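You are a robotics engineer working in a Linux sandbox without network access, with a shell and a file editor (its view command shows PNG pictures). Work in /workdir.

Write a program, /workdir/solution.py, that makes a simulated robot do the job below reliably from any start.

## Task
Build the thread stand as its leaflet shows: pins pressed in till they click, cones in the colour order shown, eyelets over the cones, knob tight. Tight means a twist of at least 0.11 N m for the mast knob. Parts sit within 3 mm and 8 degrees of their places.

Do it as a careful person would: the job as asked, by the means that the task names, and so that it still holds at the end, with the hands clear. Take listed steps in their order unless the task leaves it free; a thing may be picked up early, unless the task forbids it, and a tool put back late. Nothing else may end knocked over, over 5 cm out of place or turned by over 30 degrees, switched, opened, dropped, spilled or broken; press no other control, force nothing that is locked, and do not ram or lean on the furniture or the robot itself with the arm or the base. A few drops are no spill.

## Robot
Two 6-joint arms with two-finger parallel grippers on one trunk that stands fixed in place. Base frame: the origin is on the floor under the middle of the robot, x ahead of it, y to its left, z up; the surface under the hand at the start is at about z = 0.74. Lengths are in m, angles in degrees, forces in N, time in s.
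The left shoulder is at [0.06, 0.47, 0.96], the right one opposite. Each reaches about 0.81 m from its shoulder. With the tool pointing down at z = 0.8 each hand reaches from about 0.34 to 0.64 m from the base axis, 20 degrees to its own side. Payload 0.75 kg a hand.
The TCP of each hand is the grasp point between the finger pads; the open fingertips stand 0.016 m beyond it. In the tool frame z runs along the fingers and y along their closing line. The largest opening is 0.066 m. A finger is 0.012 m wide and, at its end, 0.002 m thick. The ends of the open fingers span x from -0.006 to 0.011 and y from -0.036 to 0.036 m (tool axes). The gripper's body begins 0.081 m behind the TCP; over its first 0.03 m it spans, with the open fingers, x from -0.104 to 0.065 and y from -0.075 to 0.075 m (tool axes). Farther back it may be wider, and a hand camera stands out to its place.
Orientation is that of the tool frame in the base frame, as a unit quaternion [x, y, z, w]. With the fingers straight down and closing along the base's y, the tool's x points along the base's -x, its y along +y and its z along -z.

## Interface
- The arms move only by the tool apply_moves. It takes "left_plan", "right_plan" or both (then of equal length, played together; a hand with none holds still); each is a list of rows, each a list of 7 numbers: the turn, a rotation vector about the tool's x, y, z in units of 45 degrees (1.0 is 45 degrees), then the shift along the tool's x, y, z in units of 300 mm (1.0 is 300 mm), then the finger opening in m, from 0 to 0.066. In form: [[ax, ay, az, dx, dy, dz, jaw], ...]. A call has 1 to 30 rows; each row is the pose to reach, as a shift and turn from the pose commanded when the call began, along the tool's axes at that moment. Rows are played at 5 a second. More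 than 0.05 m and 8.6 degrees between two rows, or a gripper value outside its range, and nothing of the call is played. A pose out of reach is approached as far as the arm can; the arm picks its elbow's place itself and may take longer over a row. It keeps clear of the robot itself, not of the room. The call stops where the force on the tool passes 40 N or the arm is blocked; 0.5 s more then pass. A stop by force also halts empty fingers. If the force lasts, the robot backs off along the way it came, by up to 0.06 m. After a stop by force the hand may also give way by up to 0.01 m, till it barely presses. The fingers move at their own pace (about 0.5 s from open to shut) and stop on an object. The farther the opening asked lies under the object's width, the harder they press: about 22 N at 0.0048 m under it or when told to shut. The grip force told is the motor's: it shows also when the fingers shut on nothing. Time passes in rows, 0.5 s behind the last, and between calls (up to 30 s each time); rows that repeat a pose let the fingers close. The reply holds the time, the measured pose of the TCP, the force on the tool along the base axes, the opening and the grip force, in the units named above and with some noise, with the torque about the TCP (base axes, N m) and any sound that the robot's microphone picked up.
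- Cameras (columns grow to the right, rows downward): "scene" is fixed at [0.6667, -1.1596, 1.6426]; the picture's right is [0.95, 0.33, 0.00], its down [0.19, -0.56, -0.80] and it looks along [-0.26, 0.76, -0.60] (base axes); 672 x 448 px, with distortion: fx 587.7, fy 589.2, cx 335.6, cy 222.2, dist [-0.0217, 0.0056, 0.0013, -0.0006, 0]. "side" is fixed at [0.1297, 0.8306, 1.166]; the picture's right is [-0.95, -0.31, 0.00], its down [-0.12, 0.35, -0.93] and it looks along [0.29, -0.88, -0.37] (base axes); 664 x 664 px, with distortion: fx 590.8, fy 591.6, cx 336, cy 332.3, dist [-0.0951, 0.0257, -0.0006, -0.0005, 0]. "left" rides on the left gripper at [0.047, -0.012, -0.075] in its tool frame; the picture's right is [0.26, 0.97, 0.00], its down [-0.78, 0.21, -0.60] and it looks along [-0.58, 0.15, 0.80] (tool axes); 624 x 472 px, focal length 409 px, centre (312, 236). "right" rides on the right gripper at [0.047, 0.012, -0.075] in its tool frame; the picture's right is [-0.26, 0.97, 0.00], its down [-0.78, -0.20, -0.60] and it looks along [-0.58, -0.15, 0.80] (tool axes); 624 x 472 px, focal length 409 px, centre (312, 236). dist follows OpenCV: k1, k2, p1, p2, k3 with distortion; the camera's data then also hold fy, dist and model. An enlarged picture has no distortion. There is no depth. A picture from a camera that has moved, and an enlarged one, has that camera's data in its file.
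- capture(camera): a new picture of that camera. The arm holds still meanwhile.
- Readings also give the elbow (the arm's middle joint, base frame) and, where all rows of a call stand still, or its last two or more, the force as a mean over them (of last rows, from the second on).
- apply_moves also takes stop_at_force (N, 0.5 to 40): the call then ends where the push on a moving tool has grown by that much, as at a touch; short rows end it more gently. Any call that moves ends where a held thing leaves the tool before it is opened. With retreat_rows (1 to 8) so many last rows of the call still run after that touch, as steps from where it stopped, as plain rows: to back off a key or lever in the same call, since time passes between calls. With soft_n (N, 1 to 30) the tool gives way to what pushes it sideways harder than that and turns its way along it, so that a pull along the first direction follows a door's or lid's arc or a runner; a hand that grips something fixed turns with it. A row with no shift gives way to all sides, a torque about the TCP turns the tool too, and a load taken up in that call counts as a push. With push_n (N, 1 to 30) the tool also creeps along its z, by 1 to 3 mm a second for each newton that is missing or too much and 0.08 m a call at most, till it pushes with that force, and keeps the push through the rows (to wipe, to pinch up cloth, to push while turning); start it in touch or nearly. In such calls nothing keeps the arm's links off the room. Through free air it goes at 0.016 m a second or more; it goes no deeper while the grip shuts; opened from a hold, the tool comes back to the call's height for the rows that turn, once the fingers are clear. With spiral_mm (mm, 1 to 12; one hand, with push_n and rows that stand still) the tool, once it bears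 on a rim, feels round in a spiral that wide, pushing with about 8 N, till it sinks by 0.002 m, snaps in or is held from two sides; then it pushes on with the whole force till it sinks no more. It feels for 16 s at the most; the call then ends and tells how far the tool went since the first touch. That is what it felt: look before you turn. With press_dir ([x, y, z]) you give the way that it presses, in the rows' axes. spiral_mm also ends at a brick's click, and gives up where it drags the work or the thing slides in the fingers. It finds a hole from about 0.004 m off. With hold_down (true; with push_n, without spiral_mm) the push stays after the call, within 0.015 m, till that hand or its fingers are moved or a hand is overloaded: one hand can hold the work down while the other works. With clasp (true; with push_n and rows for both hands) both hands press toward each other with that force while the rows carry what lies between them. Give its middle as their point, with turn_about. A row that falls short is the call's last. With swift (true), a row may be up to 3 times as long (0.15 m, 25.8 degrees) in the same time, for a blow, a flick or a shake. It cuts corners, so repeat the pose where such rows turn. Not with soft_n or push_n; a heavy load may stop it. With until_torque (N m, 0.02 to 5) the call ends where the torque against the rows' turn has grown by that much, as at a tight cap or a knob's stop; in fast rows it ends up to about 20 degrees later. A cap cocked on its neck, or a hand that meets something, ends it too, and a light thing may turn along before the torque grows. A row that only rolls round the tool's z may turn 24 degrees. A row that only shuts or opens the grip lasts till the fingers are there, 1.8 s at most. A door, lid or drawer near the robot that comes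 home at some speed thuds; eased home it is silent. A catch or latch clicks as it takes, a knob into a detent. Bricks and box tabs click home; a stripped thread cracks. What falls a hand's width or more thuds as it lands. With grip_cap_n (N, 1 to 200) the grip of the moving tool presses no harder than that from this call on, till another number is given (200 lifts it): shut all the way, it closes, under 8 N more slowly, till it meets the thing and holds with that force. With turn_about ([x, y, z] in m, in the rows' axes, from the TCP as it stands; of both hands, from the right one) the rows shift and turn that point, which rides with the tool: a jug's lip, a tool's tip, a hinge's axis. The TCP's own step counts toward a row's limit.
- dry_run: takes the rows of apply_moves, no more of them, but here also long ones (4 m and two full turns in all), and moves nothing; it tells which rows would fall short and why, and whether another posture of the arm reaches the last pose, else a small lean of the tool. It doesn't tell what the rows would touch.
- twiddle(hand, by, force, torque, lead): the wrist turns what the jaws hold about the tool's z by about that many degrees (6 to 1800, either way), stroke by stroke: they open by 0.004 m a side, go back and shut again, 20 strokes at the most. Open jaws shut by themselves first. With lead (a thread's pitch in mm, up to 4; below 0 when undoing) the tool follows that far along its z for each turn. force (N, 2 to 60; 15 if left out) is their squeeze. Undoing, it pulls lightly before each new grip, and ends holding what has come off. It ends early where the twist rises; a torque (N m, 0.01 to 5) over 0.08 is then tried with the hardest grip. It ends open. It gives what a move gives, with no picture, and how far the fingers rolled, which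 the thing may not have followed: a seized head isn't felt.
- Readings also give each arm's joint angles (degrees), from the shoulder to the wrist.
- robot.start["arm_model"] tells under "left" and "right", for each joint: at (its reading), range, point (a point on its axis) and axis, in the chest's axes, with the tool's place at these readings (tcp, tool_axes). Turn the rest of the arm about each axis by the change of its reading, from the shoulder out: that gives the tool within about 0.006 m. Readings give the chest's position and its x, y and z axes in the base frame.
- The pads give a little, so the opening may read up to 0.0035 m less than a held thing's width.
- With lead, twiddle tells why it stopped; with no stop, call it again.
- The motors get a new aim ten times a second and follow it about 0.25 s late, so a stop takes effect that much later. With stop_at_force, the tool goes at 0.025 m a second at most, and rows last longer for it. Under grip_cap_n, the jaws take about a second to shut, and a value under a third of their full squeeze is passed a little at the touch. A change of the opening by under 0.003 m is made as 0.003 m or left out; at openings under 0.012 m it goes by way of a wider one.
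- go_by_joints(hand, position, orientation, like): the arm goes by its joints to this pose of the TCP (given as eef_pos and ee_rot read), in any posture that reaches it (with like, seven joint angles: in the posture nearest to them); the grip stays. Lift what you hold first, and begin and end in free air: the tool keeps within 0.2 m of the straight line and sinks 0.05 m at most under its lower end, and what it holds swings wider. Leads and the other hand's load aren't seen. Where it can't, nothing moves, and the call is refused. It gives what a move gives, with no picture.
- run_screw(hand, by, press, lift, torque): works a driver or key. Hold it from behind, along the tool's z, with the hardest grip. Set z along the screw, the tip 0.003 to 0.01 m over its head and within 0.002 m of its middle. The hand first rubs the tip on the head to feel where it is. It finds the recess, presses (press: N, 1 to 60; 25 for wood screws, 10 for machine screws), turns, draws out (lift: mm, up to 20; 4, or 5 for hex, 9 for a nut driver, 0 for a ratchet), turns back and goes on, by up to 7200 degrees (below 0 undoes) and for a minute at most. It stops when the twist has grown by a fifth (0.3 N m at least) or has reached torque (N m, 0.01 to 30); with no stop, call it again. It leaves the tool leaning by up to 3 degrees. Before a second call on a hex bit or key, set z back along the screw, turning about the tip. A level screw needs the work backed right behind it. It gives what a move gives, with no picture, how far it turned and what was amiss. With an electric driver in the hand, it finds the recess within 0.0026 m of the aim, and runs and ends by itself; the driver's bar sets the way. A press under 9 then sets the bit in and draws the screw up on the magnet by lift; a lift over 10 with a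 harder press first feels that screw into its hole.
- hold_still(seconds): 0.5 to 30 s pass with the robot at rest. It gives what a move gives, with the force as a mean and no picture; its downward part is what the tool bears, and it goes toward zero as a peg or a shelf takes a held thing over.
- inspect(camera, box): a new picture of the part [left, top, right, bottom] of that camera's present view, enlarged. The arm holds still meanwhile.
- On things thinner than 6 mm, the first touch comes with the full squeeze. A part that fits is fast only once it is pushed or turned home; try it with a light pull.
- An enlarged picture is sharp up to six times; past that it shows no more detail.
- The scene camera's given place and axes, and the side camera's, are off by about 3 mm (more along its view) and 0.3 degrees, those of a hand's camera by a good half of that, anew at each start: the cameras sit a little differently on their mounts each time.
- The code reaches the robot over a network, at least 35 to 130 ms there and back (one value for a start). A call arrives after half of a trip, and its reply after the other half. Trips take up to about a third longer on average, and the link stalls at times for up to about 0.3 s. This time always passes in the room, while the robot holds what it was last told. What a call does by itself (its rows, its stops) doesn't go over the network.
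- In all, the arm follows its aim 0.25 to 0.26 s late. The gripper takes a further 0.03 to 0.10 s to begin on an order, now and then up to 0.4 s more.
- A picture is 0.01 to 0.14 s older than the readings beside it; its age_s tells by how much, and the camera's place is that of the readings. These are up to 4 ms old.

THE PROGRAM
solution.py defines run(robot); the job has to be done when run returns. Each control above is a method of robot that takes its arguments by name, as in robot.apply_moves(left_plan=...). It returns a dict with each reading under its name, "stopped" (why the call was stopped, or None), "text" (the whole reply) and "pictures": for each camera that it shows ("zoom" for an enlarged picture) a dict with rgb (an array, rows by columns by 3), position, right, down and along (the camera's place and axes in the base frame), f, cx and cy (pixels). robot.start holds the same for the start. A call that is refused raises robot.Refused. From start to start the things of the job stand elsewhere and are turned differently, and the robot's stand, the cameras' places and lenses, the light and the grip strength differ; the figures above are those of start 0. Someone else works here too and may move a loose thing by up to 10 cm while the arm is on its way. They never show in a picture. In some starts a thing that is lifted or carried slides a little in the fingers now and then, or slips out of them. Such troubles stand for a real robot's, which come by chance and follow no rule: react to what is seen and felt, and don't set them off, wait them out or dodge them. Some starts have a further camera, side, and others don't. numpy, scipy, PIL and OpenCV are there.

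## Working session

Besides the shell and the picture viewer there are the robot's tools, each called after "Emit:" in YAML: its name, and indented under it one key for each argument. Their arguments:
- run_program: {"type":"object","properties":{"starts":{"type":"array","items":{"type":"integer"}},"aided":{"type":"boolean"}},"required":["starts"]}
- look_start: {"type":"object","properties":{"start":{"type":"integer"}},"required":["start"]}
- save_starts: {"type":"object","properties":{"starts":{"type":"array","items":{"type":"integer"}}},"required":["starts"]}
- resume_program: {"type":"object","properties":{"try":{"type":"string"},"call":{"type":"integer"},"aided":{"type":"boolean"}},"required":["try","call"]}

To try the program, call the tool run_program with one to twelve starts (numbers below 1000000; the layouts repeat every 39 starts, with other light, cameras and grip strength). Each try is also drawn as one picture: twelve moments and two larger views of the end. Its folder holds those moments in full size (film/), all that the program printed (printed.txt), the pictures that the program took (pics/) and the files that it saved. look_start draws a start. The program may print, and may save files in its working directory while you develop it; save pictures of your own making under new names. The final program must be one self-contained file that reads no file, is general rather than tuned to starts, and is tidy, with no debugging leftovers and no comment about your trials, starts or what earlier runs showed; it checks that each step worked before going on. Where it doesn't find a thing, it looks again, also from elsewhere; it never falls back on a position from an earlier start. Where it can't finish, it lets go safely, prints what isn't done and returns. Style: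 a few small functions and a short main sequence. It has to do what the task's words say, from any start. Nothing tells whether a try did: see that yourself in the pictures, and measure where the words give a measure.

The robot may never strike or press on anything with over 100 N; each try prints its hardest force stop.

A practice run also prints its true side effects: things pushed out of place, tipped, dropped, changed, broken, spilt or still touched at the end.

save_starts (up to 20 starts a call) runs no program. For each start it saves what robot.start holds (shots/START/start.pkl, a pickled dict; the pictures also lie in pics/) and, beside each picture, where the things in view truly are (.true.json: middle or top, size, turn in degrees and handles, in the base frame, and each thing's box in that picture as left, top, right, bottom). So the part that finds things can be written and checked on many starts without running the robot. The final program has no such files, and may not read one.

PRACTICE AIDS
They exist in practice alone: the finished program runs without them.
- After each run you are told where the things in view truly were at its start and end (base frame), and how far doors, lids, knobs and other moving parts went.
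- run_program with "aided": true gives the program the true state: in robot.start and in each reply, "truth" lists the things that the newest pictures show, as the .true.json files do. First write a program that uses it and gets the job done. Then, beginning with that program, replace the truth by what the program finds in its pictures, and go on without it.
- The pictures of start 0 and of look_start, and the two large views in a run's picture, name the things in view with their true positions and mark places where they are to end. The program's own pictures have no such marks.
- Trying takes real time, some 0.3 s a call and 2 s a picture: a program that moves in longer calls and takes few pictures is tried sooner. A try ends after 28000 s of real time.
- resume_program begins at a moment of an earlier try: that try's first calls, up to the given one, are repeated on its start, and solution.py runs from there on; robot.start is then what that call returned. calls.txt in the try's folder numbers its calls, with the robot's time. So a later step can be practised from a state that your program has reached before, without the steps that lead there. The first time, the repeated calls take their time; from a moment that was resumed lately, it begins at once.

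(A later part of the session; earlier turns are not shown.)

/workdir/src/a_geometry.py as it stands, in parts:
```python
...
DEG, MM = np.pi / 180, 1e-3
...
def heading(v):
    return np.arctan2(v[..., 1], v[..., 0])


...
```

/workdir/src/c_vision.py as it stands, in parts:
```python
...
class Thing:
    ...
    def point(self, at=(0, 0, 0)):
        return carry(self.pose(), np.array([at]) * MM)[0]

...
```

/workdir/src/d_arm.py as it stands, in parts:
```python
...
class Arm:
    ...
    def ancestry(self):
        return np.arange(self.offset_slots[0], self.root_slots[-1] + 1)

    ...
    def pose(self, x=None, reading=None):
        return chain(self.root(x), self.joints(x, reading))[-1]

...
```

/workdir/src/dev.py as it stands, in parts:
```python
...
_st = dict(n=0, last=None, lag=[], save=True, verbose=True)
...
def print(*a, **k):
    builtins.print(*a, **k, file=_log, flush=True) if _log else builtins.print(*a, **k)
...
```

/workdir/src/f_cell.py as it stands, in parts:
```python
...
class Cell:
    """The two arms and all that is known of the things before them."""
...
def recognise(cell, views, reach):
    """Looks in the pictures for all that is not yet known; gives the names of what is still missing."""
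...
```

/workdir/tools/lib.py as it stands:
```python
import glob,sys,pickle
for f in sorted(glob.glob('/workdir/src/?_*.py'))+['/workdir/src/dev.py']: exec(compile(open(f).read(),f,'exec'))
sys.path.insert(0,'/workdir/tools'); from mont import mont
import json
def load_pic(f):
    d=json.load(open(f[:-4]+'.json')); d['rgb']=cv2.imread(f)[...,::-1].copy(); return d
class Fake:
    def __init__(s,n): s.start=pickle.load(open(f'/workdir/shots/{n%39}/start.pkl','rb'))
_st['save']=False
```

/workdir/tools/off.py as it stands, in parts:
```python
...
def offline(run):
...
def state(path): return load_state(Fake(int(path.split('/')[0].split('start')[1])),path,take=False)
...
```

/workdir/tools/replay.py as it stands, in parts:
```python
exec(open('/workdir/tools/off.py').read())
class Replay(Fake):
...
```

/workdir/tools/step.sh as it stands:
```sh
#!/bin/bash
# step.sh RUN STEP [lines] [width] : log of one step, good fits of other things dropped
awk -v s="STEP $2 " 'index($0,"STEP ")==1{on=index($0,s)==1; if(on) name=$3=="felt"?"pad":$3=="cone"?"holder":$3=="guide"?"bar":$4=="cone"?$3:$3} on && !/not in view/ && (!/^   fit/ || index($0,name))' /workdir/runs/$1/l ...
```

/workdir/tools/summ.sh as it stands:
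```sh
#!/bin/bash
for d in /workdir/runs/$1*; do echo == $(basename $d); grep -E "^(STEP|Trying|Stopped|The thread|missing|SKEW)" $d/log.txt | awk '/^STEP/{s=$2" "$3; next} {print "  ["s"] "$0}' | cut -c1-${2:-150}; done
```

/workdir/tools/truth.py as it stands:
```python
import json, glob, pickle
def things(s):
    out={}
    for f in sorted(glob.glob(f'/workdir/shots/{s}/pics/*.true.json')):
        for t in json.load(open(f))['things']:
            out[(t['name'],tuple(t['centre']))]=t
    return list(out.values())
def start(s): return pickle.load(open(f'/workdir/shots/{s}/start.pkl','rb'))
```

```bash
cd /workdir; bash tools/summ.sh 054 130
```

```text
== 054_start41
  [8 felt] Trying again: the felt pad is not where it was thought to be.
  [8 felt] Trying again: the right hand does not get to its place.
  [tighten cpu] SKEW 0.36502578797329166 h 6.073407930675188
  [end cpu] The thread stand is built.
== 054_start52
  [5 felt] Trying again: the felt pad was missed.
  [tighten cpu] SKEW -0.5733824298167938 h 6.458944275809841
  [end cpu] The thread stand is built.
== 054_start66
  [7 felt] Trying again: the felt pad is not where it was thought to be.
  [tighten cpu] SKEW 0.2736187446961227 h 7.40886857871314
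  [end cpu] The thread stand is built.
== 054_start67
  [8 felt] Trying again: the felt pad was missed.
  [tighten cpu] SKEW 1.2418956258953213 h 6.253739869409685
  [end cpu] The thread stand is built.
== 054_start68
  [tighten cpu] SKEW -1.1994747939027677 h 6.208146613368854
  [end cpu] The thread stand is built.
== 054_start69
  [tighten cpu] SKEW -0.49625612698387495 h 6.183535143104308
  [end cpu] The thread stand is built.
== 054_start70
  [tighten cpu] SKEW -1.262047630419193 h 6.256701756692252
  [end cpu] The thread stand is built.
== 054_start71
  [tighten cpu] SKEW 0.2824439868900907 h 6.413487701109631
  [end cpu] The thread stand is built.
== 054_start72
  [tighten cpu] SKEW -1.32415266944653 h 6.102032964668609
  [end cpu] The thread stand is built.
== 054_start73
  [2 pin] Trying again: the rack has moved.
  [2 pin] Trying again: the pin slipped out.
  [5 felt] Trying again: the felt pad was missed.
  [5 felt] Trying again: the fingers do not get round the felt pad.
  [5 felt] Trying again: the felt pad is not where it was thought to be.
  [5 felt] Trying again: the felt pad was missed.
  [5 felt] Trying again: the felt pad is not where it was thought to be.
  [6 felt] Trying again: the felt pad is not where it was thought to be.
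  [9 cone] Trying again: the cone holder is not where it was thought to be.
  [9 cone] Trying again: the cone holder is not where it was thought to be.
  [9 cone] Trying again: the right hand does not get to its place.
  [9 cone] Trying again: the cone holder is not where it was thought to be.
  [9 cone] Trying again: the cone holder is not where it was thought to be.
  [9 cone] Trying again: the cone holder does not go in.
  [20 knob] Trying again: the left hand does not get to its place.
  [20 knob] Trying again: the knob slipped out.
  [20 knob] Trying FAILED STEP no way to bring the knob to its place
  [20 knob] Stopped: no way to bring the knob to its place. Not done: knob, tightening the knob
== 054_start74
  [10 cone] Trying again: the cone holder is not where it was thought to be.
  [13 bobbin] Trying again: the bobbin does not go in.
  [tighten cpu] SKEW -0.3222903323425032 h 6.194423533442148
  [end cpu] The thread stand is built.
== 054_start75
  [tighten cpu] SKEW -1.2661660271563715 h 4.78978245265705
  [end cpu] The thread stand is built.
```

```bash
cd /workdir; grep STEP runs/054_start73/log.txt | cut -c1-60 | tr '\n' ';'; echo; bash tools/step.sh 054_start73 20 3000 170 | grep -v '^ fit' | head -70
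```

```text
STEP 1 pin cpu 81 wall 472;STEP 2 pin cpu 92 wall 602;STEP 3 pin cpu 138 wall 1001;STEP 4 pin cpu 160 wall 1179;STEP 5 felt pad cpu 173 wall 1278;STEP 6 felt pad cpu 338 wall 2120;STEP 7 felt pad cpu 389 wall 2372;STEP 8 felt pad cpu 433 wall 2591;STEP 9 cone holder cpu 448 wall 2713;STEP 10 cone holder cpu 916 wall 4743;STEP 11 cone holder cpu 931 wall 4831;STEP 12 cone holder cpu 949 wall 4931;STEP 13 bobbin cpu 959 wall 5013;STEP 14 mast cpu 971 wall 5090;STEP 15 red cone cpu 1036 wall 6560;STEP 16 cream cone cpu 1053 wall 6651;STEP 17 pink cone cpu 1071 wall 6739;STEP 18 purple cone cpu 1086 wall 6824;STEP 19 guide bar cpu 1105 wall 6913;STEP 20 knob cpu 1119 wall 7150;Trying FAILED STEP no way to bring the knob to its place;
STEP 20 knob cpu 1119 wall 7150
PLAN knob at [316. 118. 740.] left cost 0.2 tilt 12 off 0 goal [0. 0. 218.]
 LOOK 2090 knob
 locate base [0 0] own [-19.2 18.3 0. 0. 0. -2.5]
 locate base [0 0] own [-19.2 18.3 0. 0. 0. -2.5]
 locate base [0 0] own [-19.2 18.3 0. 0. 0. -2.5]
 locate knob [0.71 0.79] own [-2.3 2.3 0.6 0. 0. 1.5]
3661.9 l settle p [310.9 119.4 774.8] err [-1.6 1.5 -0.1] [0. 0.3 0.2] F [0.2 -1.4 2.2] gap 0.0398 0.0 
3663.7 l settle p [312.4 117.8 775.2] err [-0.1 -0.2 0.3] [-0.1 -0.1 -0.3] F [-0.2 -0.9 1.9] gap 0.0398 0.1 
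3664.9 l lower 0.6 p [312.9 117.1 762.9] err [0.4 -0.9 0.6] [-0. 0.3 0.1] F [-4.7 3.5 2.] gap 0.0398 0.0 
3666.4 l gripped p [314.2 116.7 763.5] F [-3.38 3.23 1.62] gap 0.0228 14.8 
 watch right merit 2.01 az -179 el -7 dist 0.31
 LOOK 2099 knob
 locate knob [0.52 0. 0.52 0.] own [5.8 0.5 -0.1 0.7 0.4 -0.2]
 locate knob [0.52 0. 0.48 0.] own [7.8 0.4 1.4 2.8 8.7 -0.7]
 locate knob [0. 0.66 0. 0.72] own [-3. 0.8 -1.1 -3. 2.3 0.7]
 where knob [-2.9 4.9 20.6] lean [0.5 0.9] yaw -34.5 own [5.8 0.5 -0.1 0.7 0.4 -0.2]
3686.0 l settle p [503. 120. 994.4] err [1.3 -1.7 -0.1] [0.1 0.1 0.] F [9.6 -8.3 2.1] gap 0.0228 14.7 
3687.6 l settle p [501.8 121.5 994.] err [0.1 -0.1 -0.5] [0. -0.2 0.1] F [9.3 -7.2 1.4] gap 0.0228 14.8 
3688.6 l lower 3.4 p [503.7 121. 989.9] err [2.1 -0.7 3.4] [-0.5 -0.8 0.2] F [5.5 -4.4 9.9] gap 0.0224 14.0 
3689.7 l lower 3.1 p [502.9 121.2 989.7] err [1.2 -0.5 3.1] [-0.5 -0.6 0.1] F [2.3 -1.8 7.7] gap 0.0224 14.5 
3690.7 l lower 3.2 p [502.5 121.3 989.7] err [0.8 -0.4 3.2] [-0.3 -0.4 -0.] F [0.7 0.1 2.2] gap 0.0224 14.4 
3691.5 l lower 2.8 p [502.7 121. 989.3] err [1. -0.7 2.8] [-0.4 -0.4 0.] F [4.1 -4.2 12.] gap 0.0224 14.3 
 LOOK 2109 knob
 locate knob [0.62 0. 0.65 0.] own [5.5 0.6 -0.6 0.1 5.8 0.]
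 locate knob [0.64 0. 0.67 0.] own [5.5 0.6 -0.6 0.2 5.7 0.]
 locate knob [0. 0.74 0. 0.72] own [-1.6 0.6 -1.7 -0.9 9.8 0.5]
 where knob [0.7 0.2 4.4] lean [3.6 -2.8] yaw -38.7 own [5.5 0.6 -0.6 0.1 5.8 0.]
 LOOK 2114 knob
 locate knob [0.59 0. 0.54 0.] own [4.9 1.2 2. 0.5 7.8 -0.3]
 locate knob [0.59 0. 0.59 0.] own [4.8 1.2 2.1 0.4 8.1 -0.1]
 locate knob [0.4 0.65 0. 0.64] own [-1.9 0.5 3.8 -0.2 7.5 0.4]
 where knob [6. -3.8 16.7] lean [1. -0.9] yaw -35.9 own [-1.9 0.5 3.8 -0.2 7.5 0.4]
3701.8 l settle p [493.9 127.5 996.7] err [0.1 0.7 0.4] [-0.1 -0.1 -0.2] F [0.7 -0.1 1.8] gap 0.0224 14.0 
3703.0 l lower 4.1 p [495.6 126.1 992.4] err [1.9 -0.7 4.1] [-0.6 -0.7 0.4] F [3.2 -2.5 6.8] gap 0.0224 14.3 
3704.0 l lower 4.2 p [495. 126.3 992.5] err [1.2 -0.5 4.2] [-0.4 -0.5 0.2] F [-1.5 1.4 7.] gap 0.0224 13.8 
3705.0 l lower 4.1 p [494.2 126.5 992.4] err [0.4 -0.3 4.1] [-0.3 -0.4 -0.] F [-1.9 1.8 7.4] gap 0.0224 14.4 
3706.0 l lower 4.0 p [495.2 125.7 992.3] err [1.5 -1.1 4.] [-0.6 -0.7 0.] F [4. -2.9 11.2] gap 0.0224 14.3 
 LOOK 2123 knob
 locate knob [0.69 0. 0.61 0.] own [5.7 0.9 1.2 0.3 7.8 0.1]
 locate knob [0.68 0. 0.58 0.] own [5.9 0.9 1.2 0. 7.7 0.4]
 locate knob [0.47 0.69 0. 0.68] own [-1.4 0.7 2.7 0.1 7.4 0.3]
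 where knob [2.6 -0.4 5.6] lean [-0.2 0.9] yaw -36.9 own [-1.4 0.7 2.7 0.1 7.4 0.3]
 LOOK 2128 knob
 locate knob [0.66 0. 0.57 0.] own [5.5 1.1 1.1 0.2 7.6 -0.]
 locate knob [0.68 0. 0.5 0.] own [5.7 1.2 1.2 0.3 7.6 0.3]
 locate knob [0. 0.62 0. 0.71] own [-1.3 0.2 0.9 0.2 10.6 0.4]
 where knob [-6.6 3.9 16.2] lean [0.2 0.2] yaw -34.2 own [5.5 1.1 1.1 0.2 7.6 -0.]
3716.2 l settle p [499.8 121.8 996.7] err [0.4 0.3 0.4] [0. -0.2 -0.1] F [-0.5 -0.5 1.9] gap 0.0224 14.4 
3717.4 l lower 4.1 p [501.5 119.8 992.5] err [2.1 -1.8 4.1] [-0.7 -0.6 0.2] F [4.9 -4. 8.9] gap 0.0224 14.5 
3718.5 l lower 3.7 p [500.7 121.3 992.1] err [1.4 -0.3 3.7] [-0.1 -0.5 0.1] F [-1. 0.4 7.5] gap 0.0224 14.2 
3719.5 l lower 3.5 p [500.2 120.2 991.9] err [0.9 -1.4 3.5] [-0.5 -0.4 0.] F [3.1 -1.8 8.8] gap 0.0224 13.8 
3720.4 l lower 3.4 p [500.4 120.9 991.8] err [1.1 -0.7 3.4] [-0.4 -0.4 0.] F [2.6 -0.7 10.7] gap 0.0224 14.7 
 LOOK 2137 knob
 locate knob [0.59 0. 0.61 0.] own [6. 1.2 0.8 0.3 9.9 0.2]
 locate knob [0.63 0. 0.6 0.] own [5.8 1.3 0.8 0.3 9.7 0.1]
 locate knob [0.4 0.54 0. 0.45] own [-1. 1. 5.2 0.6 19.7 -0.6]
 where knob [1. -0.6 4.7] lean [1.4 -1.] yaw -36.6 own [6. 1.2 0.8 0.3 9.9 0.2]
 LOOK 2142 knob
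 locate knob [0.61 0. 0.66 0.] own [5.7 1.6 0.6 0.4 9.2 1.2]
 locate knob [0.65 0. 0.67 0.] own [5.4 1.8 0.7 0.4 9.3 1.3]
 locate knob [0.43 0.62 0. 0.73] own [-1.7 0.7 3. 0.1 9.9 0.5]
 where knob [6. -5.1 17.8] lean [0.2 -0.6] yaw -35.6 own [-1.7 0.7 3. 0.1 9.9 0.5]
3731.0 l settle p [493.1 128.5 993.9] err [0.5 0.3 -1.6] [0.1 0.1 -0.] F [-2.7 1.8 -0.4] gap 0.0224 14.2 
3732.0 l lower 4.0 p [494.4 126.4 991.5] err [1.8 -1.8 4.] [-0.4 -0.5 0.7] F [4.2 -2.1 6.3] gap 0.0224 14.9 
3733.0 l lower 4.2 p [492.8 127.7 991.8] err [0.2 -0.5 4.2] [-0.6 -0.3 0.1] F [4.9 -6.2 3.6] gap 0.0224 14.5 
3734.0 l lower 4.1 p [493.2 128.1 991.6] err [0.6 -0.1 4.1] [-0.1 -0.5 0.2] F [-4.1 4.6 1.1] gap 0.0224 14.0 
3735.1 l lower 4.2 p [493. 126.7 991.8] err [0.4 -1.5 4.2] [-0.7 -0.3 0.1] F [0.5 -0.3 8.5] gap 0.0224 14.5 
 LOOK 2151 knob
 locate knob [0.56 0. 0.65 0.] own [5.4 1. 0.5 0.4 10.9 0.3]
```

```bash
cd /workdir; bash tools/step.sh 054_start73 19 3000 170 | grep -v '^ fit' | head -50; ls runs/054_start73/see
```

```text
STEP 19 guide bar cpu 1105 wall 6913
PLAN guide bar at [349. 448. 740.] left cost 0.4 tilt 24 off 1 goal [0. 0. 200.]
 LOOK 2015 guide bar
 locate guide bar [0.89 0.87] own [-1.1 0.8 0.1 -0.1 -0.1 0.4]
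3571.4 l settle p [348.2 450.2 771.9] err [-0.6 0.4 -0.7] [0.1 -0.1 -0.2] F [1.7 -0.2 3.1] gap 0.0337 0.0 
3572.8 l lower 0.4 p [349.6 451. 760.5] err [0.9 1.2 0.4] [0.3 -0.2 0.2] F [-3.9 -0.8 1.9] gap 0.0337 0.0 
3573.8 l gripped p [350.2 450.9 760.5] F [-3.41 -0.35 1.79] gap 0.0177 21.6 
 watch right merit 1.96 az -124 el 29 dist 0.22
 LOOK 2023 guide bar
 locate guide bar [0.79 0.88 0.77 0.72] own [-0.2 0.6 -2.6 0.4 0.2 -0.1]
 where guide bar [1.4 0.4 40.1] lean [0.6 -0.6] yaw 0.1 own [-0.2 0.6 -2.6 0.4 0.2 -0.1]
3588.1 l settle p [499.5 119.1 988.6] err [3.1 -0.4 -0.6] [-0. -0.4 0.1] F [0.7 -0.8 1.3] gap 0.0177 22.3 
3589.9 l settle p [496.5 119.5 989.3] err [0. 0. 0.2] [-0. -0.4 0.2] F [0.2 -0.6 2.] gap 0.0177 21.9 
3591.1 l lower 9.0 p [497.6 118.2 987.2] err [1.2 -1.3 9.] [-0.9 -0.4 0.2] F [-0.3 0.3 6.3] gap 0.0177 21.8 
3592.3 l lower 8.9 p [498.7 117.3 987.1] err [2.3 -2.2 8.9] [-1.2 -0.7 0.2] F [3.9 -1.8 10.4] gap 0.0177 21.7 
3593.6 l lower 9.0 p [497.8 117.1 987.1] err [1.4 -2.4 9.] [-1.2 -0.4 0.3] F [2.2 -0.6 11.7] gap 0.0177 21.9 
3594.8 l lower 9.0 p [497.9 116.8 987.1] err [1.5 -2.6 9.] [-1.3 -0.4 0.3] F [2.3 -1.3 11.9] gap 0.0177 21.9 
 LOOK 2033 guide bar
 locate guide bar [0.8 0.83 0.7 0.73] own [0.1 0.1 -2.6 0.3 0.6 -0.]
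 where guide bar [3.1 -6.9 24.6] lean [-0.1 -0.2] yaw 0.7 own [0.1 0.1 -2.6 0.3 0.6 -0.]
 LOOK 2038 guide bar
 locate guide bar [0.81 0.79 0.76 0.68] own [0.2 0.2 -2.9 0.5 0.6 -0.1]
 where guide bar [0.8 -1.9 32.4] lean [1.5 -1.1] yaw 0.3 own [0.2 0.2 -2.9 0.5 0.6 -0.1]
3601.2 l settle p [494.6 126.6 990.] err [1.1 0.5 1.1] [-0.1 -0.1 -0.3] F [0.2 -0.7 2.4] gap 0.0177 22.0 
3603.0 l settle p [493.3 125.4 988.5] err [-0.2 -0.6 -0.4] [-0.2 -0.2 0.1] F [1.4 -0.3 2.1] gap 0.0177 22.0 
3604.8 l settle p [493.9 125.8 988.8] err [0.4 -0.2 -0.1] [0.1 -0.2 0.1] F [1. -1.1 1.3] gap 0.0177 21.6 
3606.1 l lower 9.1 p [495.5 123.2 987.] err [2. -2.9 9.1] [-1.2 -0.7 0.2] F [2.3 -1.3 8.3] gap 0.0177 21.9 
3607.3 l lower 9.1 p [494.1 123.2 987.] err [0.6 -2.9 9.1] [-1.2 -0.4 0.1] F [4.5 -1.9 12.2] gap 0.0177 21.8 
3608.5 l lower 9.1 p [494.1 123.2 987.] err [0.6 -2.8 9.1] [-1.2 -0.5 -0.1] F [-1.9 1.7 11.] gap 0.0177 22.1 
 LOOK 2048 guide bar
 locate guide bar [0.83 0.87 0.77 0.77] own [-0. -0. -2.3 0.5 0.7 -0.2]
 where guide bar [-0.9 -3.1 24.7] lean [-1.1 1.3] yaw 0.3 own [-0. -0. -2.3 0.5 0.7 -0.2]
 LOOK 2053 guide bar
 locate guide bar [0.85 0.82 0.79 0.64] own [0.1 0.1 -2.8 0.5 0.6 -0.2]
 where guide bar [0.9 -2.7 36.5] lean [0.4 -0.5] yaw -0.2 own [0.1 0.1 -2.8 0.5 0.6 -0.2]
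3615.1 l settle p [494.2 126.8 988.4] err [-0.6 -0.4 -0.5] [0. 0.3 -0.] F [-2.1 -0.2 0.2] gap 0.0177 22.1 
3616.9 l settle p [494.7 126.6 989.7] err [-0.1 -0.6 0.7] [-0.1 -0.1 0.1] F [-0.3 -1.4 1.3] gap 0.0177 22.0 
3618.7 l settle p [495.3 127.7 989.8] err [0.5 0.4 0.8] [-0.1 -0.2 -0.1] F [0.5 -0.7 1.] gap 0.0177 22.3 
3620.5 l settle p [494.9 127.8 990.2] err [0.1 0.5 1.2] [0. -0.2 0.] F [0.1 -1.1 2.5] gap 0.0177 21.9 
3622.0 l lower -1.5 p [493.4 126.6 976.5] err [-1.3 -0.6 -1.5] [-0. 0.3 -0.3] F [-3.1 0.9 -0.5] gap 0.0177 22.0 
 LOOK 2062 guide bar
 locate guide bar [0.88 0.78 0.78 0.73] own [-0.1 -0.2 -2.3 0.5 0.6 -0.2]
 where guide bar [-1.9 -2.6 14.1] lean [0.1 -0.3] yaw 1.3 own [-0.1 -0.2 -2.3 0.5 0.6 -0.2]
 LOOK 2067 guide bar
 locate guide bar [0.83 0.78 0.81 0.67] own [0. -0.1 -2.6 0.4 0.7 -0.1]
 where guide bar [0.3 -1.1 36.1] lean [0. 0.3] yaw -0.1 own [0. -0.1 -2.6 0.4 0.7 -0.1]
3628.7 l settle p [494.1 127.5 987.6] err [-0.9 -0.5 -1.4] [-0.1 0.1 -0.] F [2.3 -1.2 0.9] gap 0.0177 22.5 
3630.5 l settle p [495.8 128.2 989.9] err [0.7 0.2 0.9] [-0.2 0.1 0.1] F [-0.4 -0.6 1.8] gap 0.0177 21.9 
3632.3 l settle p [495.1 127.5 989.8] err [0. -0.5 0.7] [0.2 -0.1 -0.] F [0.1 -0.6 1.1] gap 0.0177 22.0 
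3633.6 l lower 0.5 p [494.6 128. 978.6] err [-0.5 0. 0.5] [0.2 0. -0.] F [-0.6 -0.5 1.9] gap 0.0177 21.6 
0633_mishap.jpg
0869_mishap.jpg
1338_mishap.jpg
1415_mishap.jpg
2111_mishap.jpg
2219_mishap.jpg
2546_mishap.jpg
3045_mishap.jpg
3669_mishap.jpg
3802_mishap.jpg
4196_mishap.jpg
4348_mishap.jpg
5574_mishap.jpg
6395_mishap.jpg
8516_mishap.jpg
8549_mishap.jpg
```

```bash
cd /workdir; cat > /tmp/a.py <<'E'
exec(open('/workdir/tools/off.py').read())
run=sys.argv[1]
for s in sys.argv[2:]:
    c=state(f'{run}/s{s}'); b=c.belief; sd=np.sqrt(np.diag(b.cov))
    for a in c.arms:
        f=lambda v,u:' '.join(f'{x:5.2f}' for x in v/u)
        U=np.repeat([MM,DEG],3)
        print(f's{s:2}',a.side[0],'off',f(b.x[a.offset_slots],DEG),'| flex',f(b.x[a.flex_slots][1:],DEG),'| mount',f(b.x[a.mount_slots],U),'| root',f(b.x[a.root_slots][1:5],U[1:5]))
    print('     base',(c.base.point()/MM).round(1),round(heading(c.base.pose()[:3,0])/DEG,2),'rack',(c.rack.point()/MM).round(1))
print('sd',f(sd[a.offset_slots],DEG),'|',f(sd[a.flex_slots][1:],DEG),'|',f(sd[a.mount_slots],U))
E
python /tmp/a.py 054_start73 0 1 2 3 4 5 8 9 13 14 19; python /tmp/a.py 054_start72 0 1 4 19; bash tools/step.sh 054_start73 2 3000 170 | grep -v '^ fit' | head -40
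```

```text
s0  l off  0.27 -0.89  0.31 -1.76  2.19  0.62 | flex  0.03 -0.09 -0.32 -0.12 -0.00 | mount -0.57  0.87 -2.98  0.09  0.08  0.14 | root -3.91 -3.36 -0.10  0.67
s0  r off  0.48 -3.50  1.80  2.52 -1.84  2.12 | flex  0.04  0.13  0.16 -0.38 -0.00 | mount -1.23  4.12 -2.54  0.24  0.21  0.23 | root -2.12 -6.69 -1.14  0.09
     base [435.1 127.5 740.2] -0.23 rack [ 530.6 -225.   740.1]
s1  l off  0.39 -0.92  0.41 -1.75  2.32  0.63 | flex  0.02 -0.16 -0.21  0.03 -0.01 | mount -0.47  0.57 -2.02  0.11  0.07  0.14 | root -4.23 -3.00 -0.10  0.63
s1  r off  0.40 -2.97  2.13  2.53 -2.25  1.94 | flex  0.04  0.09  0.27 -0.22  0.00 | mount -0.93  4.19 -3.43  0.19  0.17  0.21 | root -3.16 -6.63 -0.95 -0.32
     base [435.7 128.2 740.1] 0.78 rack [ 531.2 -224.   740.1]
s2  l off  0.46 -0.94 -0.23 -1.78  2.35  0.54 | flex  0.02  0.01 -0.12 -0.04 -0.01 | mount -0.51  0.63 -1.71  0.16  0.04  0.19 | root -3.95 -2.53 -0.10  0.75
s2  r off  0.34 -3.25  4.06  2.43 -2.93  1.52 | flex  0.07 -0.23  0.58 -0.51 -0.01 | mount -0.02  3.49 -4.64 -0.00 -0.01  0.16 | root -4.20 -2.71 -0.65 -0.01
     base [434.8 129.8 739.9] 0.08 rack [ 531.6 -222.1  740.3]
s3  l off  0.52 -0.96 -0.24 -1.77  2.33  0.52 | flex  0.02  0.01 -0.13 -0.04 -0.00 | mount -0.53  0.67 -1.73  0.16  0.04  0.19 | root -4.04 -2.42 -0.10  0.77
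s3  r off  0.26 -2.93  4.36  2.43 -2.84  1.47 | flex  0.06 -0.35  0.57 -0.20 -0.01 | mount  0.07  2.79 -4.03 -0.05 -0.03  0.14 | root -4.56 -1.95 -0.63 -0.07
     base [433.4 127.6 739.9] 0.11 rack [ 532.2 -217.2  740.3]
s4  l off  0.53 -0.98 -0.17 -1.77  2.33  0.53 | flex  0.02  0.00 -0.14 -0.04 -0.00 | mount -0.54  0.71 -1.82  0.16  0.04  0.19 | root -4.13 -2.43 -0.10  0.79
s4  r off  0.25 -2.74  4.42  2.41 -2.74  1.48 | flex  0.06 -0.40  0.59 -0.22 -0.00 | mount -0.01  2.84 -3.97 -0.04 -0.02  0.14 | root -4.72 -2.13 -0.58 -0.10
     base [432.6 126.9 739.8] -0.0 rack [ 530.3 -216.4  740.4]
s5  l off  0.50 -0.97 -0.29 -1.77  2.37  0.52 | flex  0.02  0.01 -0.08 -0.06 -0.05 | mount -0.29  0.47 -1.53  0.17 -0.00  0.20 | root -4.20 -2.14 -0.05  0.86
s5  r off  0.20 -2.71  4.34  2.54 -2.77  1.35 | flex  0.06 -0.38  0.72  0.11 -0.00 | mount  0.22  2.27 -3.73 -0.15 -0.13  0.11 | root -4.70 -1.67 -0.54 -0.20
     base [433.8 127.2 739.9] 0.08 rack [ 532.  -223.1  740.2]
s8  l off  0.45 -0.93 -0.30 -1.78  2.43  0.51 | flex  0.02 -0.01 -0.06 -0.06 -0.07 | mount -0.17  0.55 -1.33  0.20 -0.04  0.23 | root -4.24 -2.30 -0.08  0.83
s8  r off  0.14 -2.57  4.48  2.61 -2.66  1.21 | flex  0.06 -0.45  0.61  0.32  0.02 | mount  0.29  2.06 -3.92 -0.19 -0.16  0.12 | root -5.12 -2.90 -0.45 -0.31
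     base [434.5 123.8 739.9] -0.01 rack [ 531.4 -224.6  740.2]
s9  l off  0.53 -0.85 -0.39 -1.77  2.41  0.45 | flex  0.01  0.01 -0.00 -0.04 -0.12 | mount -0.06  0.17 -1.10  0.17 -0.06  0.26 | root -4.65 -1.43 -0.08  0.84
s9  r off  0.15 -2.23  3.66  2.63 -2.61  1.03 | flex  0.06 -0.29  0.66  0.09  0.04 | mount  0.05  1.61 -3.00 -0.22 -0.20  0.14 | root -6.09 -1.37 -0.25 -0.38
     base [434.4 124.7 740.1] -0.24 rack [ 533.4 -224.   740.1]
s13 l off  0.54 -0.90 -0.31 -1.76  2.40  0.46 | flex  0.02  0.01 -0.02 -0.05 -0.13 | mount -0.10  0.24 -1.17  0.18 -0.06  0.26 | root -4.74 -1.45 -0.07  0.86
s13 r off  0.15 -2.13  3.50  2.64 -2.61  1.00 | flex  0.06 -0.27  0.62  0.16  0.04 | mount  0.09  1.51 -3.09 -0.24 -0.21  0.14 | root -6.34 -1.68 -0.24 -0.42
     base [434.9 126.1 740.1] 0.13 rack [ 533.7 -224.3  740.1]
s14 l off  0.61 -0.88 -0.32 -1.77  2.38  0.43 | flex  0.02  0.01 -0.09 -0.08 -0.22 | mount -0.01  0.38 -1.50  0.17 -0.07  0.27 | root -5.21 -1.48 -0.07  0.88
s14 r off  0.17 -1.85  3.17  2.64 -2.50  0.86 | flex  0.05 -0.25  0.57  0.16 -0.07 | mount  0.39  1.28 -2.69 -0.24 -0.25  0.11 | root -7.33 -1.94 -0.14 -0.53
     base [435.6 127.7 740.1] 0.38 rack [ 534.3 -224.2  740.1]
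s19 l off  0.65 -0.86 -0.34 -1.77  2.38  0.44 | flex  0.01  0.01 -0.08 -0.09 -0.21 | mount -0.02  0.36 -1.52  0.17 -0.06  0.25 | root -5.40 -1.61 -0.08  0.88
s19 r off  0.16 -1.63  2.67  2.64 -2.42  0.85 | flex  0.04 -0.16  0.61  0.11 -0.06 | mount  0.39  1.15 -2.47 -0.24 -0.25  0.11 | root -7.58 -1.59 -0.12 -0.56
     base [435.6 119.5 740. ] 0.17 rack [ 534.7 -224.1  740.1]
sd  0.01  0.08  0.08  0.01  0.01  0.12 |  0.00  0.02  0.03  0.03  0.20 |  0.12  0.13  0.11  0.01  0.07  0.09
s0  l off -1.23 -0.55  1.23  1.08 -2.43  1.18 | flex  0.02 -0.29  0.01  0.15  0.00 | mount -0.78  0.25  1.09 -0.26 -0.03 -0.12 | root -0.35 -1.86  0.11  0.26
s0  r off -0.37  0.61 -0.48 -1.65  1.72  0.21 | flex -0.02  0.08 -0.16 -0.36 -0.00 | mount -0.75 -0.67  1.16  0.02  0.03  0.16 | root  1.75  0.01 -0.25 -0.31
     base [493.8  28.9 739.5] -0.86 rack [ 582.1 -297.6  739.5]
s1  l off -1.21 -0.58  0.25  1.06 -2.34  1.16 | flex  0.02 -0.06  0.01 -0.07 -0.00 | mount -0.76  0.32  1.26 -0.24 -0.03 -0.12 | root -0.22 -2.00  0.11  0.28
s1  r off -0.36  0.57 -0.26 -1.63  1.62  0.20 | flex -0.02  0.05 -0.12 -0.27 -0.00 | mount -0.58 -0.47  1.07  0.04  0.02  0.15 | root  1.56  0.06 -0.21 -0.32
     base [493.7  29.8 739.5] -0.87 rack [ 581.8 -297.6  739.5]
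s4  l off -1.27 -0.49  0.18  1.07 -2.32  1.19 | flex  0.02 -0.04  0.04 -0.05 -0.01 | mount -0.96  0.38  1.51 -0.22 -0.01 -0.12 | root -0.10 -1.87  0.08  0.23
s4  r off -0.39  0.63 -0.19 -1.67  1.68  0.20 | flex -0.02  0.02 -0.09 -0.17 -0.01 | mount -0.59 -0.58  1.40  0.04  0.03  0.13 | root  1.71  0.24 -0.23 -0.33
     base [493.7  28.4 739.5] -0.84 rack [ 581.7 -298.8  739.6]
s19 l off -1.27 -0.52 -0.02  1.07 -2.42  1.15 | flex  0.03  0.02  0.10 -0.12 -0.02 | mount -1.20  0.13  2.09 -0.22  0.02 -0.15 | root -0.12 -1.49  0.02  0.21
s19 r off -0.39  0.59 -0.20 -1.65  1.66  0.13 | flex -0.02  0.03 -0.07 -0.14 -0.03 | mount -0.85 -0.70  1.73  0.05  0.03  0.17 | root  1.66  0.41 -0.26 -0.33
     base [492.2  29.1 739.7] -0.63 rack [ 581.4 -298.7  739.7]
sd  0.01  0.08  0.09  0.02  0.02  0.12 |  0.00  0.02  0.03  0.04  0.20 |  0.13  0.15  0.13  0.01  0.07  0.09
STEP 2 pin cpu 92 wall 602
PLAN pin at [530. -174. 744.] right cost 2.3 tilt 55 off 0 goal [0. 43. 4.]
 LOOK 85 pin
 locate rack [0. 0.] own [-13.4 18.3 0.1 -0. 0. -14.5]
 locate rack [0. 0.73] own [-0.8 22.5 0.1 -0. 0. -15.2]
 locate rack [0. 0.73] own [-0.8 22.5 0.1 -0. 0. -15.2]
Trying again: the rack has moved.
158.9 r MISHAP pin p [496.4 -150.3 831.3] F [-4.2 -5. 1.9] gap 0.0235 0.1 
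 believed [543. -169. 744.] text: time_s: 158.9 left_eef_pos: [0.2874, 0.4786, 1.0693] left_ee_rot: [-0.002, 0.993, 0.017, -0.116] left_contact_force: [1.8, -0.8, 0.6] le
 truth [('spool pin', [0.441, 0.263, 0.795], [0.008, 0.008, 0.103], 9.0)]
STATE mishap633 call 88
 locate base [0.94 0.95 0. 0.] own [-18.9 25.8 0.1 0. -0. -2.5]
 locate base [0.95 0.96 0. 0.] own [-16.3 23.8 0.1 0. 0. -2.8]
 locate base [0.89 0.93 0.83 0.] own [-14.4 27.2 0.1 0. -0. -2.6]
 locate rack [0.78 0.97 0. 0.61] own [-10.9 29.3 0.3 -0. 0. -14.]
 locate rack [0.8 0.98 0. 0.61] own [-11.1 29.4 0.3 -0. 0. -14.]
 locate rack [0. 0.98 0.65 0.99] own [-8.6 17. 0.2 -0. -0. -14.3]
 adopt pin [(0.22, [0, -49]), (0.22, [-1, -49]), (-0.09, [0, -48])]
PLAN pin at [532. -164. 749.] right cost 2.4 tilt 55 off 0 goal [0. 43. 4.]
 LOOK 111 pin
 locate rack [0.93 0.94] own [-12.8 29.3 0.3 0. 0. -13.6]
 locate pin [0.83 0.92] own [-0.1 0.5 1.8 -0.3 0.1 -0.6]
206.2 r settle p [528.8 -160.4 818.2] err [1.3 2.5 2.8] [0.3 -0.4 0.] F [-4. -4.8 2.] gap 0.0235 0.0 
207.8 r settle p [527.6 -163.1 815.9] err [0.2 -0.2 0.5] [-0.1 0.1 -0.2] F [-4.7 -6.3 1.6] gap 0.0235 0.0 
209.2 r lower 1.7 p [528.1 -161.4 804.6] err [0.6 1.5 1.7] [0.3 -0.1 0.1] F [-2.3 -2.5 3.2] gap 0.0235 0.1 
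210.0 r lower -0.7 p [527.3 -162.8 802.2] err [-0.1 0.1 -0.7] [0.1 -0.1 -0.] F [1.3 1.3 1.] gap 0.0235 0.0 
211.0 r gripped p [526.8 -163.6 801.6] F [1.38 2.79 1.45] gap 0.0068 22.0 
212.3 r ease 36.9 p [526.1 -163.8 809.6] err [-0.7 -0.2 -36.9] [-0. 0.1 0.1] F [6.4 6.4 -4.9] gap 0.0068 21.9 
213.5 r ease 28.9 p [526.4 -163. 817.6] err [-0.4 0.6 -28.9] [-0.1 0.4 0.4] F [0.3 -1.4 -3.6] gap 0.0068 21.9 
214.7 r ease 20.5 p [526. -162.9 826.1] err [-0.8 0.7 -20.5] [0. 0.4 0.4] F [6.4 7. -3.7] gap 0.0068 22.3 
216.0 r ease 13.0 p [526.2 -163.7 833.6] err [-0.6 -0.1 -13.] [-0.1 0.2 0.1] F [-1.3 -0.7 -3.] gap 0.0068 21.7 
217.2 r ease 4.9 p [526.7 -163.3 841.7] err [-0.1 0.3 -4.9] [-0.1 0. 0.2] F [-1.5 -0.8 -3.7] gap 0.0068 22.6 
218.2 r ease -0.5 p [527.5 -162.5 847.1] err [0.7 1.1 0.5] [0.3 -0.3 0.2] F [2.2 2.9 -3.3] gap 0.0068 22.5 
 locate rack [0.96] own [-13.5 29.7 0.3 0. 0. -13.4]
 watch left merit 2.47 az 127 el 19 dist 0.24
 LOOK 127 pin
 locate base [0.84 0.43 0.75 0.55] own [-20. 27.9 -0.1 0. -0. -2.6]
 locate base [0.84 0.5 0.72 0.58] own [-21.2 28.6 -0.1 0. 0. -2.6]
 locate base [0.84 0.66 0.74 0.8] own [-21.9 29.2 -0.1 0. 0. -2.6]
 locate pin [0.74 0.78 1. 0.85] own [1.9 -0.4 -3. -0.2 -0.2 0.1]
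```

```bash
cd /workdir; cat > /tmp/cal.py <<'E'
def showcal(c,tag=''):
    b=c.belief; f=lambda v,u:' '.join(f'{x:5.2f}' for x in v/u); U=np.repeat([MM,DEG],3)
    for a in c.arms: print(f'{tag:10}',a.side[0],'off',f(b.x[a.offset_slots],DEG),'| flex',f(b.x[a.flex_slots][1:],DEG),'| mount',f(b.x[a.mount_slots],U),'| root',f(b.x[a.root_slots][1:5],U[1:5]),flush=True)
E
cat /tmp/cal.py >> tools/off.py; cat > /tmp/a.py <<'E'
exec(open('/workdir/tools/off.py').read())
_st.update(verbose=False,adopt=False)
run='054_start73'
c=offline(run); showcal(c,'cal')
_a=adopt
def adopt(t,*a,**k):
    r=_a(t,*a,**k); b=c.belief; f=lambda v,u:' '.join(f'{x:5.2f}' for x in v/u); U=np.repeat([MM,DEG],3); a=c.arms[1]
    print(f'{t.name:12}',(t.point()[:2]/MM).round(),'off',f(b.x[a.offset_slots],DEG),'| mount',f(b.x[a.mount_slots],U),'| root',f(b.x[a.root_slots][1:5],U[1:5]),flush=True); return r
recognise(c,c.views,(.3,.6)); showcal(c,'end')
c2=state(run+'/s0')
for t,u in zip(c.things,c2.things): print(t.name,(t.point()/MM).round(),(u.point()/MM).round(), round(heading(t.pose()[:3,0])/DEG,1),round(heading(u.pose()[:3,0])/DEG,1))
E
timeout 500 python /tmp/a.py; python /tmp/a.py --help >/dev/null 2>&1 & sleep 0; kill %1 2>/dev/null; head -5 runs/054_start73/log.txt
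```

```text
cal        l off  0.00  0.00  0.00  0.00  0.00  0.00 | flex  0.00  0.00  0.00  0.00  0.00 | mount -0.87  0.61 -2.88  0.11  0.00  0.07 | root  0.00  0.00  0.00  0.00
cal        r off  0.00  0.00  0.00  0.00  0.00  0.00 | flex  0.00  0.00  0.00  0.00  0.00 | mount -0.68  2.45 -4.15  0.02 -0.11  0.06 | root  0.00  0.00  0.00  0.00
base         [440. 137.] off -0.11 -0.30  0.93  2.52 -2.49  0.35 | mount -0.35  2.28 -4.12 -0.16 -0.25  0.03 | root -1.96  1.75  0.04  0.03
leaflet      [596. 134.] off  0.11 -0.34  1.11  2.33 -2.66  0.53 | mount -0.74  1.83 -4.18 -0.28 -0.14  0.08 | root -1.39 -0.34  0.22 -0.07
cone holder  [ 447. -104.] off -0.12 -0.50  1.03  2.43 -2.45  0.29 | mount -0.89  1.76 -4.34 -0.23 -0.15  0.07 | root -1.18 -0.56  0.20 -0.06
cone holder  [ 336. -191.] off -0.10 -0.46  0.79  2.39 -2.28  0.33 | mount -0.63  1.75 -4.29 -0.21 -0.15  0.07 | root -1.77 -0.53  0.15  0.05
cone holder  [555.  -6.] off -0.10 -0.38  0.77  2.39 -2.33  0.31 | mount -0.50  1.72 -4.32 -0.22 -0.17  0.06 | root -1.69  0.18  0.16  0.09
cone holder  [ 337. -265.] off -0.17 -0.60  0.51  2.48 -2.23  0.25 | mount -0.30  1.69 -4.08 -0.22 -0.21  0.05 | root -3.45  0.11 -0.09  0.25
guide bar    [350. 455.] off -0.17 -0.32  0.43  2.48 -2.18  0.25 | mount -0.25  1.83 -4.04 -0.20 -0.22  0.05 | root -3.56 -0.25 -0.04  0.10
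guide bar    [350. 455.] off -0.17 -0.29  0.41  2.47 -2.17  0.25 | mount -0.23  1.86 -4.05 -0.19 -0.22  0.04 | root -3.60 -0.29 -0.04  0.08
rack         [ 541. -214.] off -0.19 -0.13  0.28  2.49 -2.18  0.19 | mount -0.03  2.08 -3.80 -0.15 -0.26  0.03 | root -3.99  0.01 -0.01 -0.01
pink cone    [508. 386.] off -0.18 -0.18  0.29  2.49 -2.13  0.19 | mount -0.13  2.17 -3.78 -0.14 -0.25  0.03 | root -4.29 -0.67 -0.01 -0.03
red cone     [414. 495.] off -0.17 -0.17  0.28  2.49 -2.10  0.19 | mount -0.20  2.20 -3.78 -0.13 -0.24  0.03 | root -4.58 -0.96  0.00 -0.04
purple cone  [527. 575.] off -0.16 -0.17  0.27  2.49 -2.09  0.20 | mount -0.24  2.21 -3.78 -0.13 -0.23  0.03 | root -4.81 -1.12  0.01 -0.05
cream cone   [639. 455.] off -0.16 -0.19  0.27  2.49 -2.08  0.20 | mount -0.26  2.24 -3.76 -0.13 -0.23  0.04 | root -4.88 -1.26  0.01 -0.06
felt pad     [303. -34.] off -0.16 -0.18  0.19  2.48 -2.06  0.20 | mount -0.23  2.24 -3.71 -0.13 -0.23  0.04 | root -4.91 -1.23  0.02 -0.05
felt pad     [ 286. -117.] off -0.16 -0.18  0.13  2.48 -2.04  0.20 | mount -0.18  2.29 -3.69 -0.13 -0.24  0.03 | root -4.95 -1.27  0.03 -0.05
felt pad     [ 430. -203.] off -0.16 -0.20  0.10  2.48 -2.03  0.19 | mount -0.10  2.31 -3.66 -0.12 -0.25  0.03 | root -5.06 -1.18  0.02 -0.04
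felt pad     [ 437. -308.] off -0.16 -0.20  0.17  2.48 -2.03  0.18 | mount -0.04  2.25 -3.62 -0.12 -0.25  0.03 | root -5.19 -0.99  0.01 -0.03
knob         [319. 124.] off -0.16 -0.19  0.16  2.48 -2.03  0.18 | mount -0.02  2.24 -3.62 -0.12 -0.25  0.03 | root -5.13 -1.05  0.01 -0.05
bobbin       [316.  60.] off -0.16 -0.19  0.16  2.48 -2.03  0.18 | mount -0.03  2.24 -3.62 -0.12 -0.25  0.03 | root -5.08 -1.04  0.01 -0.05
mast         [ 545. -315.] off -0.16 -0.20  0.16  2.48 -2.04  0.18 | mount -0.03  2.23 -3.64 -0.12 -0.25  0.03 | root -5.05 -1.07  0.01 -0.05
end        l off  1.20 -0.97  0.64 -1.77  2.28  0.63 | flex  0.03 -0.20 -0.13  0.02  0.00 | mount -0.44  1.12 -2.45  0.17  0.08  0.13 | root -2.17 -3.10 -0.14  0.75
end        r off -0.16 -0.20  0.16  2.48 -2.04  0.18 | flex  0.01  0.04 -0.37 -0.52 -0.01 | mount -0.03  2.23 -3.64 -0.12 -0.25  0.03 | root -5.05 -1.07  0.01 -0.05
base [440. 135. 740.] [435. 127. 740.] 0.7 -0.2
rack [ 541. -215.  740.] [ 531. -225.  740.] 1.7 -179.2
leaflet [598. 133. 745.] [592. 123. 746.] 0.8 0.0
mast [ 545. -315.  744.] [ 533. -325.  744.] 3.3 3.3
pin [ 538. -115.  744.] [ 528. -125.  744.] 1.7 0.7
pin [ 540. -165.  744.] [ 529. -175.  744.] 1.7 0.7
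pin [ 541. -215.  744.] [ 529. -225.  744.] 1.7 0.7
pin [ 543. -265.  744.] [ 530. -275.  744.] 1.7 0.7
felt pad [303. -34. 740.] [ 421. -213.  740.] -87.9 -122.0
felt pad [ 286. -117.  740.] [ 276. -122.  740.] -49.2 -42.9
felt pad [ 430. -203.  740.] [296. -40. 740.] 55.2 -68.5
felt pad [ 437. -308.  740.] [ 426. -317.  740.] 60.7 -84.3
cone holder [ 448. -107.  740.] [549. -18. 740.] 25.1 -50.2
cone holder [ 338. -193.  740.] [ 327. -199.  740.] -167.8 -39.6
cone holder [556.  -7. 741.] [ 439. -115.  740.] 76.4 139.9
cone holder [ 339. -266.  740.] [ 329. -273.  740.] 10.5 -67.1
pink cone [508. 385. 740.] [507. 376. 740.] 91.3 149.3
red cone [413. 495. 740.] [414. 487. 740.] 132.7 -117.2
purple cone [527. 574. 740.] [529. 565. 740.] 17.6 116.1
cream cone [639. 455. 740.] [638. 444. 740.] 99.5 169.2
bobbin [316.  60. 740.] [309.  54. 740.] 105.0 -79.2
guide bar [350. 454. 740.] [350. 448. 740.] -2.7 -3.6
knob [319. 124. 740.] [314. 118. 740.] 161.9 -154.6
the rest [  0.   0. 740.] [435. 127. 740.] 0.0 -0.2
Colour order: pink cone, red cone, cream cone, purple cone
STATE s0 call 37
STEP 1 pin cpu 81 wall 472
PLAN pin at [ 528. -125.  744.] left cost 2.6 tilt 62 off 0 goal [  0. 129.   4.]
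   LOOK 38 pin
```

```bash
cd /workdir; cat > /tmp/a.py <<'E'
exec(open('/workdir/tools/off.py').read())
for d in sorted(glob.glob('runs/05[34]_*')):
    run=d[5:]; c0=state(run+'/s0'); c1=state(run+'/s18'); out=[]
    for a0,a1 in zip(c0.arms,c1.arms):
        fresh=Cell(Fake(0)).belief.cov.diagonal()[a0.ancestry()]**.5+1e-12
        z=[(c.belief.x[a0.ancestry()]/fresh) for c in (c0,c1)]
        out.append(f"{a0.side[0]} |z| {norm(z[0]):.1f}->{norm(z[1]):.1f} root {(c0.belief.x[a0.root_slots][3:5]/DEG).round(2)}->{(c1.belief.x[a0.root_slots][3:5]/DEG).round(2)} off23 {(c0.belief.x[a0.offset_slots][1:3]/DEG).round(1)}->{(c1.belief.x[a0.offset_slots][1:3]/DEG).round(1)}")
    print(run[4:],re.sub(' +',' ',' | '.join(out)) if (re:=__import__('re')) else '')
E
timeout 500 python /tmp/a.py
```

```text
start41 l |z| 3.6->3.5 root [0.13 0.67]->[0.06 0.7 ] off23 [-0.6 -0.5]->[-0.5 -0.3] | r |z| 4.2->3.8 root [0.19 0.41]->[0.17 0.39] off23 [-0.5 0. ]->[-0.2 -0.5]
start49 l |z| 5.5->5.0 root [0.17 0.48]->[0.09 0.43] off23 [-0.9 0.3]->[-0.6 -0.1] | r |z| 4.5->4.1 root [-0.37 0.38]->[-0.41 0.45] off23 [-0.3 -0.4]->[-0.4 -0.3]
start52 l |z| 3.5->2.8 root [ 0.29 -0.06]->[ 0.22 -0.08] off23 [-0.1 -0.5]->[-0. -0.2] | r |z| 4.0->3.4 root [ 0.05 -0.09]->[-0.01 -0.06] off23 [0.2 0.3]->[ 0.1 -0.2]
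start54 l |z| 2.2->1.8 root [ 0.01 -0.02]->[-0.04 -0.01] off23 [-0.2 0.5]->[-0.2 0.3] | r |z| 4.7->4.3 root [0.15 0.43]->[0.11 0.42] off23 [-0.5 0.8]->[-0.5 0.1]
start41 l |z| 4.4->3.9 root [0.13 0.74]->[0.03 0.73] off23 [-0.7 0.2]->[-0.6 -0.2] | r |z| 4.1->3.6 root [0.19 0.4 ]->[0.18 0.38] off23 [-0.3 0.3]->[-0.1 -0.5]
start52 l |z| 3.6->2.6 root [ 0.22 -0.05]->[ 0.16 -0.09] off23 [0.1 0.7]->[ 0.1 -0.2] | r |z| 3.8->3.4 root [ 0.03 -0.06]->[ 0.01 -0.05] off23 [-0. -0.5]->[-0. -0.2]
start66 l |z| 3.7->2.8 root [0.32 0. ]->[0.27 0.02] off23 [ 0. -0.8]->[ 0.1 -0.7] | r |z| 3.3->2.9 root [-0.1 0.44]->[-0.09 0.44] off23 [-0.5 -0.3]->[-0.4 -0.6]
start67 l |z| 2.9->3.1 root [-0.04 0.02]->[-0.09 -0.07] off23 [-0.3 0.3]->[-0.3 0.1] | r |z| 8.1->3.5 root [-0.85 0.66]->[-0.23 -0.03] off23 [-3.2 0.9]->[-0.6 0.8]
start68 l |z| 3.7->3.6 root [-0.05 0.41]->[-0.05 0.49] off23 [-0.6 1. ]->[-0.6 0.2] | r |z| 3.8->3.1 root [-0.2 0.58]->[-0.07 0.52] off23 [-0.6 -0.3]->[-0.3 -0.6]
start69 l |z| 3.5->3.1 root [0.07 0.56]->[0.01 0.52] off23 [-0.3 -0.3]->[-0.2 -0.5] | r |z| 3.9->3.5 root [ 0.11 -0.45]->[ 0.02 -0.34] off23 [0.3 0.2]->[0.1 0.5]
start70 l |z| 3.3->2.8 root [0.04 0.6 ]->[-0.08 0.47] off23 [-0.9 -0.1]->[-0.5 -0.3] | r |z| 4.5->3.2 root [ 0.07 -0.7 ]->[-0.06 -0.52] off23 [0.9 0.6]->[0.5 0.3]
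start71 l |z| 3.6->3.9 root [ 0.01 -0.4 ]->[-0.08 -0.43] off23 [0.4 0.4]->[ 0.4 -0.1] | r |z| 4.0->3.7 root [0.2 0.24]->[0.21 0.29] off23 [-0.5 1. ]->[-0.5 0.1]
start72 l |z| 3.7->3.1 root [0.11 0.26]->[0.03 0.22] off23 [-0.6 1.2]->[-0.5 0.1] | r |z| 3.1->2.9 root [-0.25 -0.31]->[-0.26 -0.33] off23 [ 0.6 -0.5]->[ 0.6 -0.2]
start73 l |z| 4.5->5.0 root [-0.1 0.67]->[-0.08 0.88] off23 [-0.9 0.3]->[-0.9 -0.3] | r |z| 7.2->6.3 root [-1.14 0.09]->[-0.12 -0.57] off23 [-3.5 1.8]->[-1.6 2.7]
start74 l |z| 3.6->3.6 root [-0.03 0.1 ]->[-0.18 -0.01] off23 [-0.4 1.2]->[-0.3 0. ] | r |z| 3.5->2.4 root [-0.33 0.11]->[-0.26 0.1 ] off23 [-0.3 0.5]->[-0.3 0.5]
start75 l |z| 3.9->3.3 root [0.13 0.49]->[0.01 0.42] off23 [-0.6 0.4]->[-0.4 -0.1] | r |z| 4.7->4.2 root [-0.04 -0.23]->[ 0.03 -0.22] off23 [0.1 0.9]->[0.2 0.3]
```

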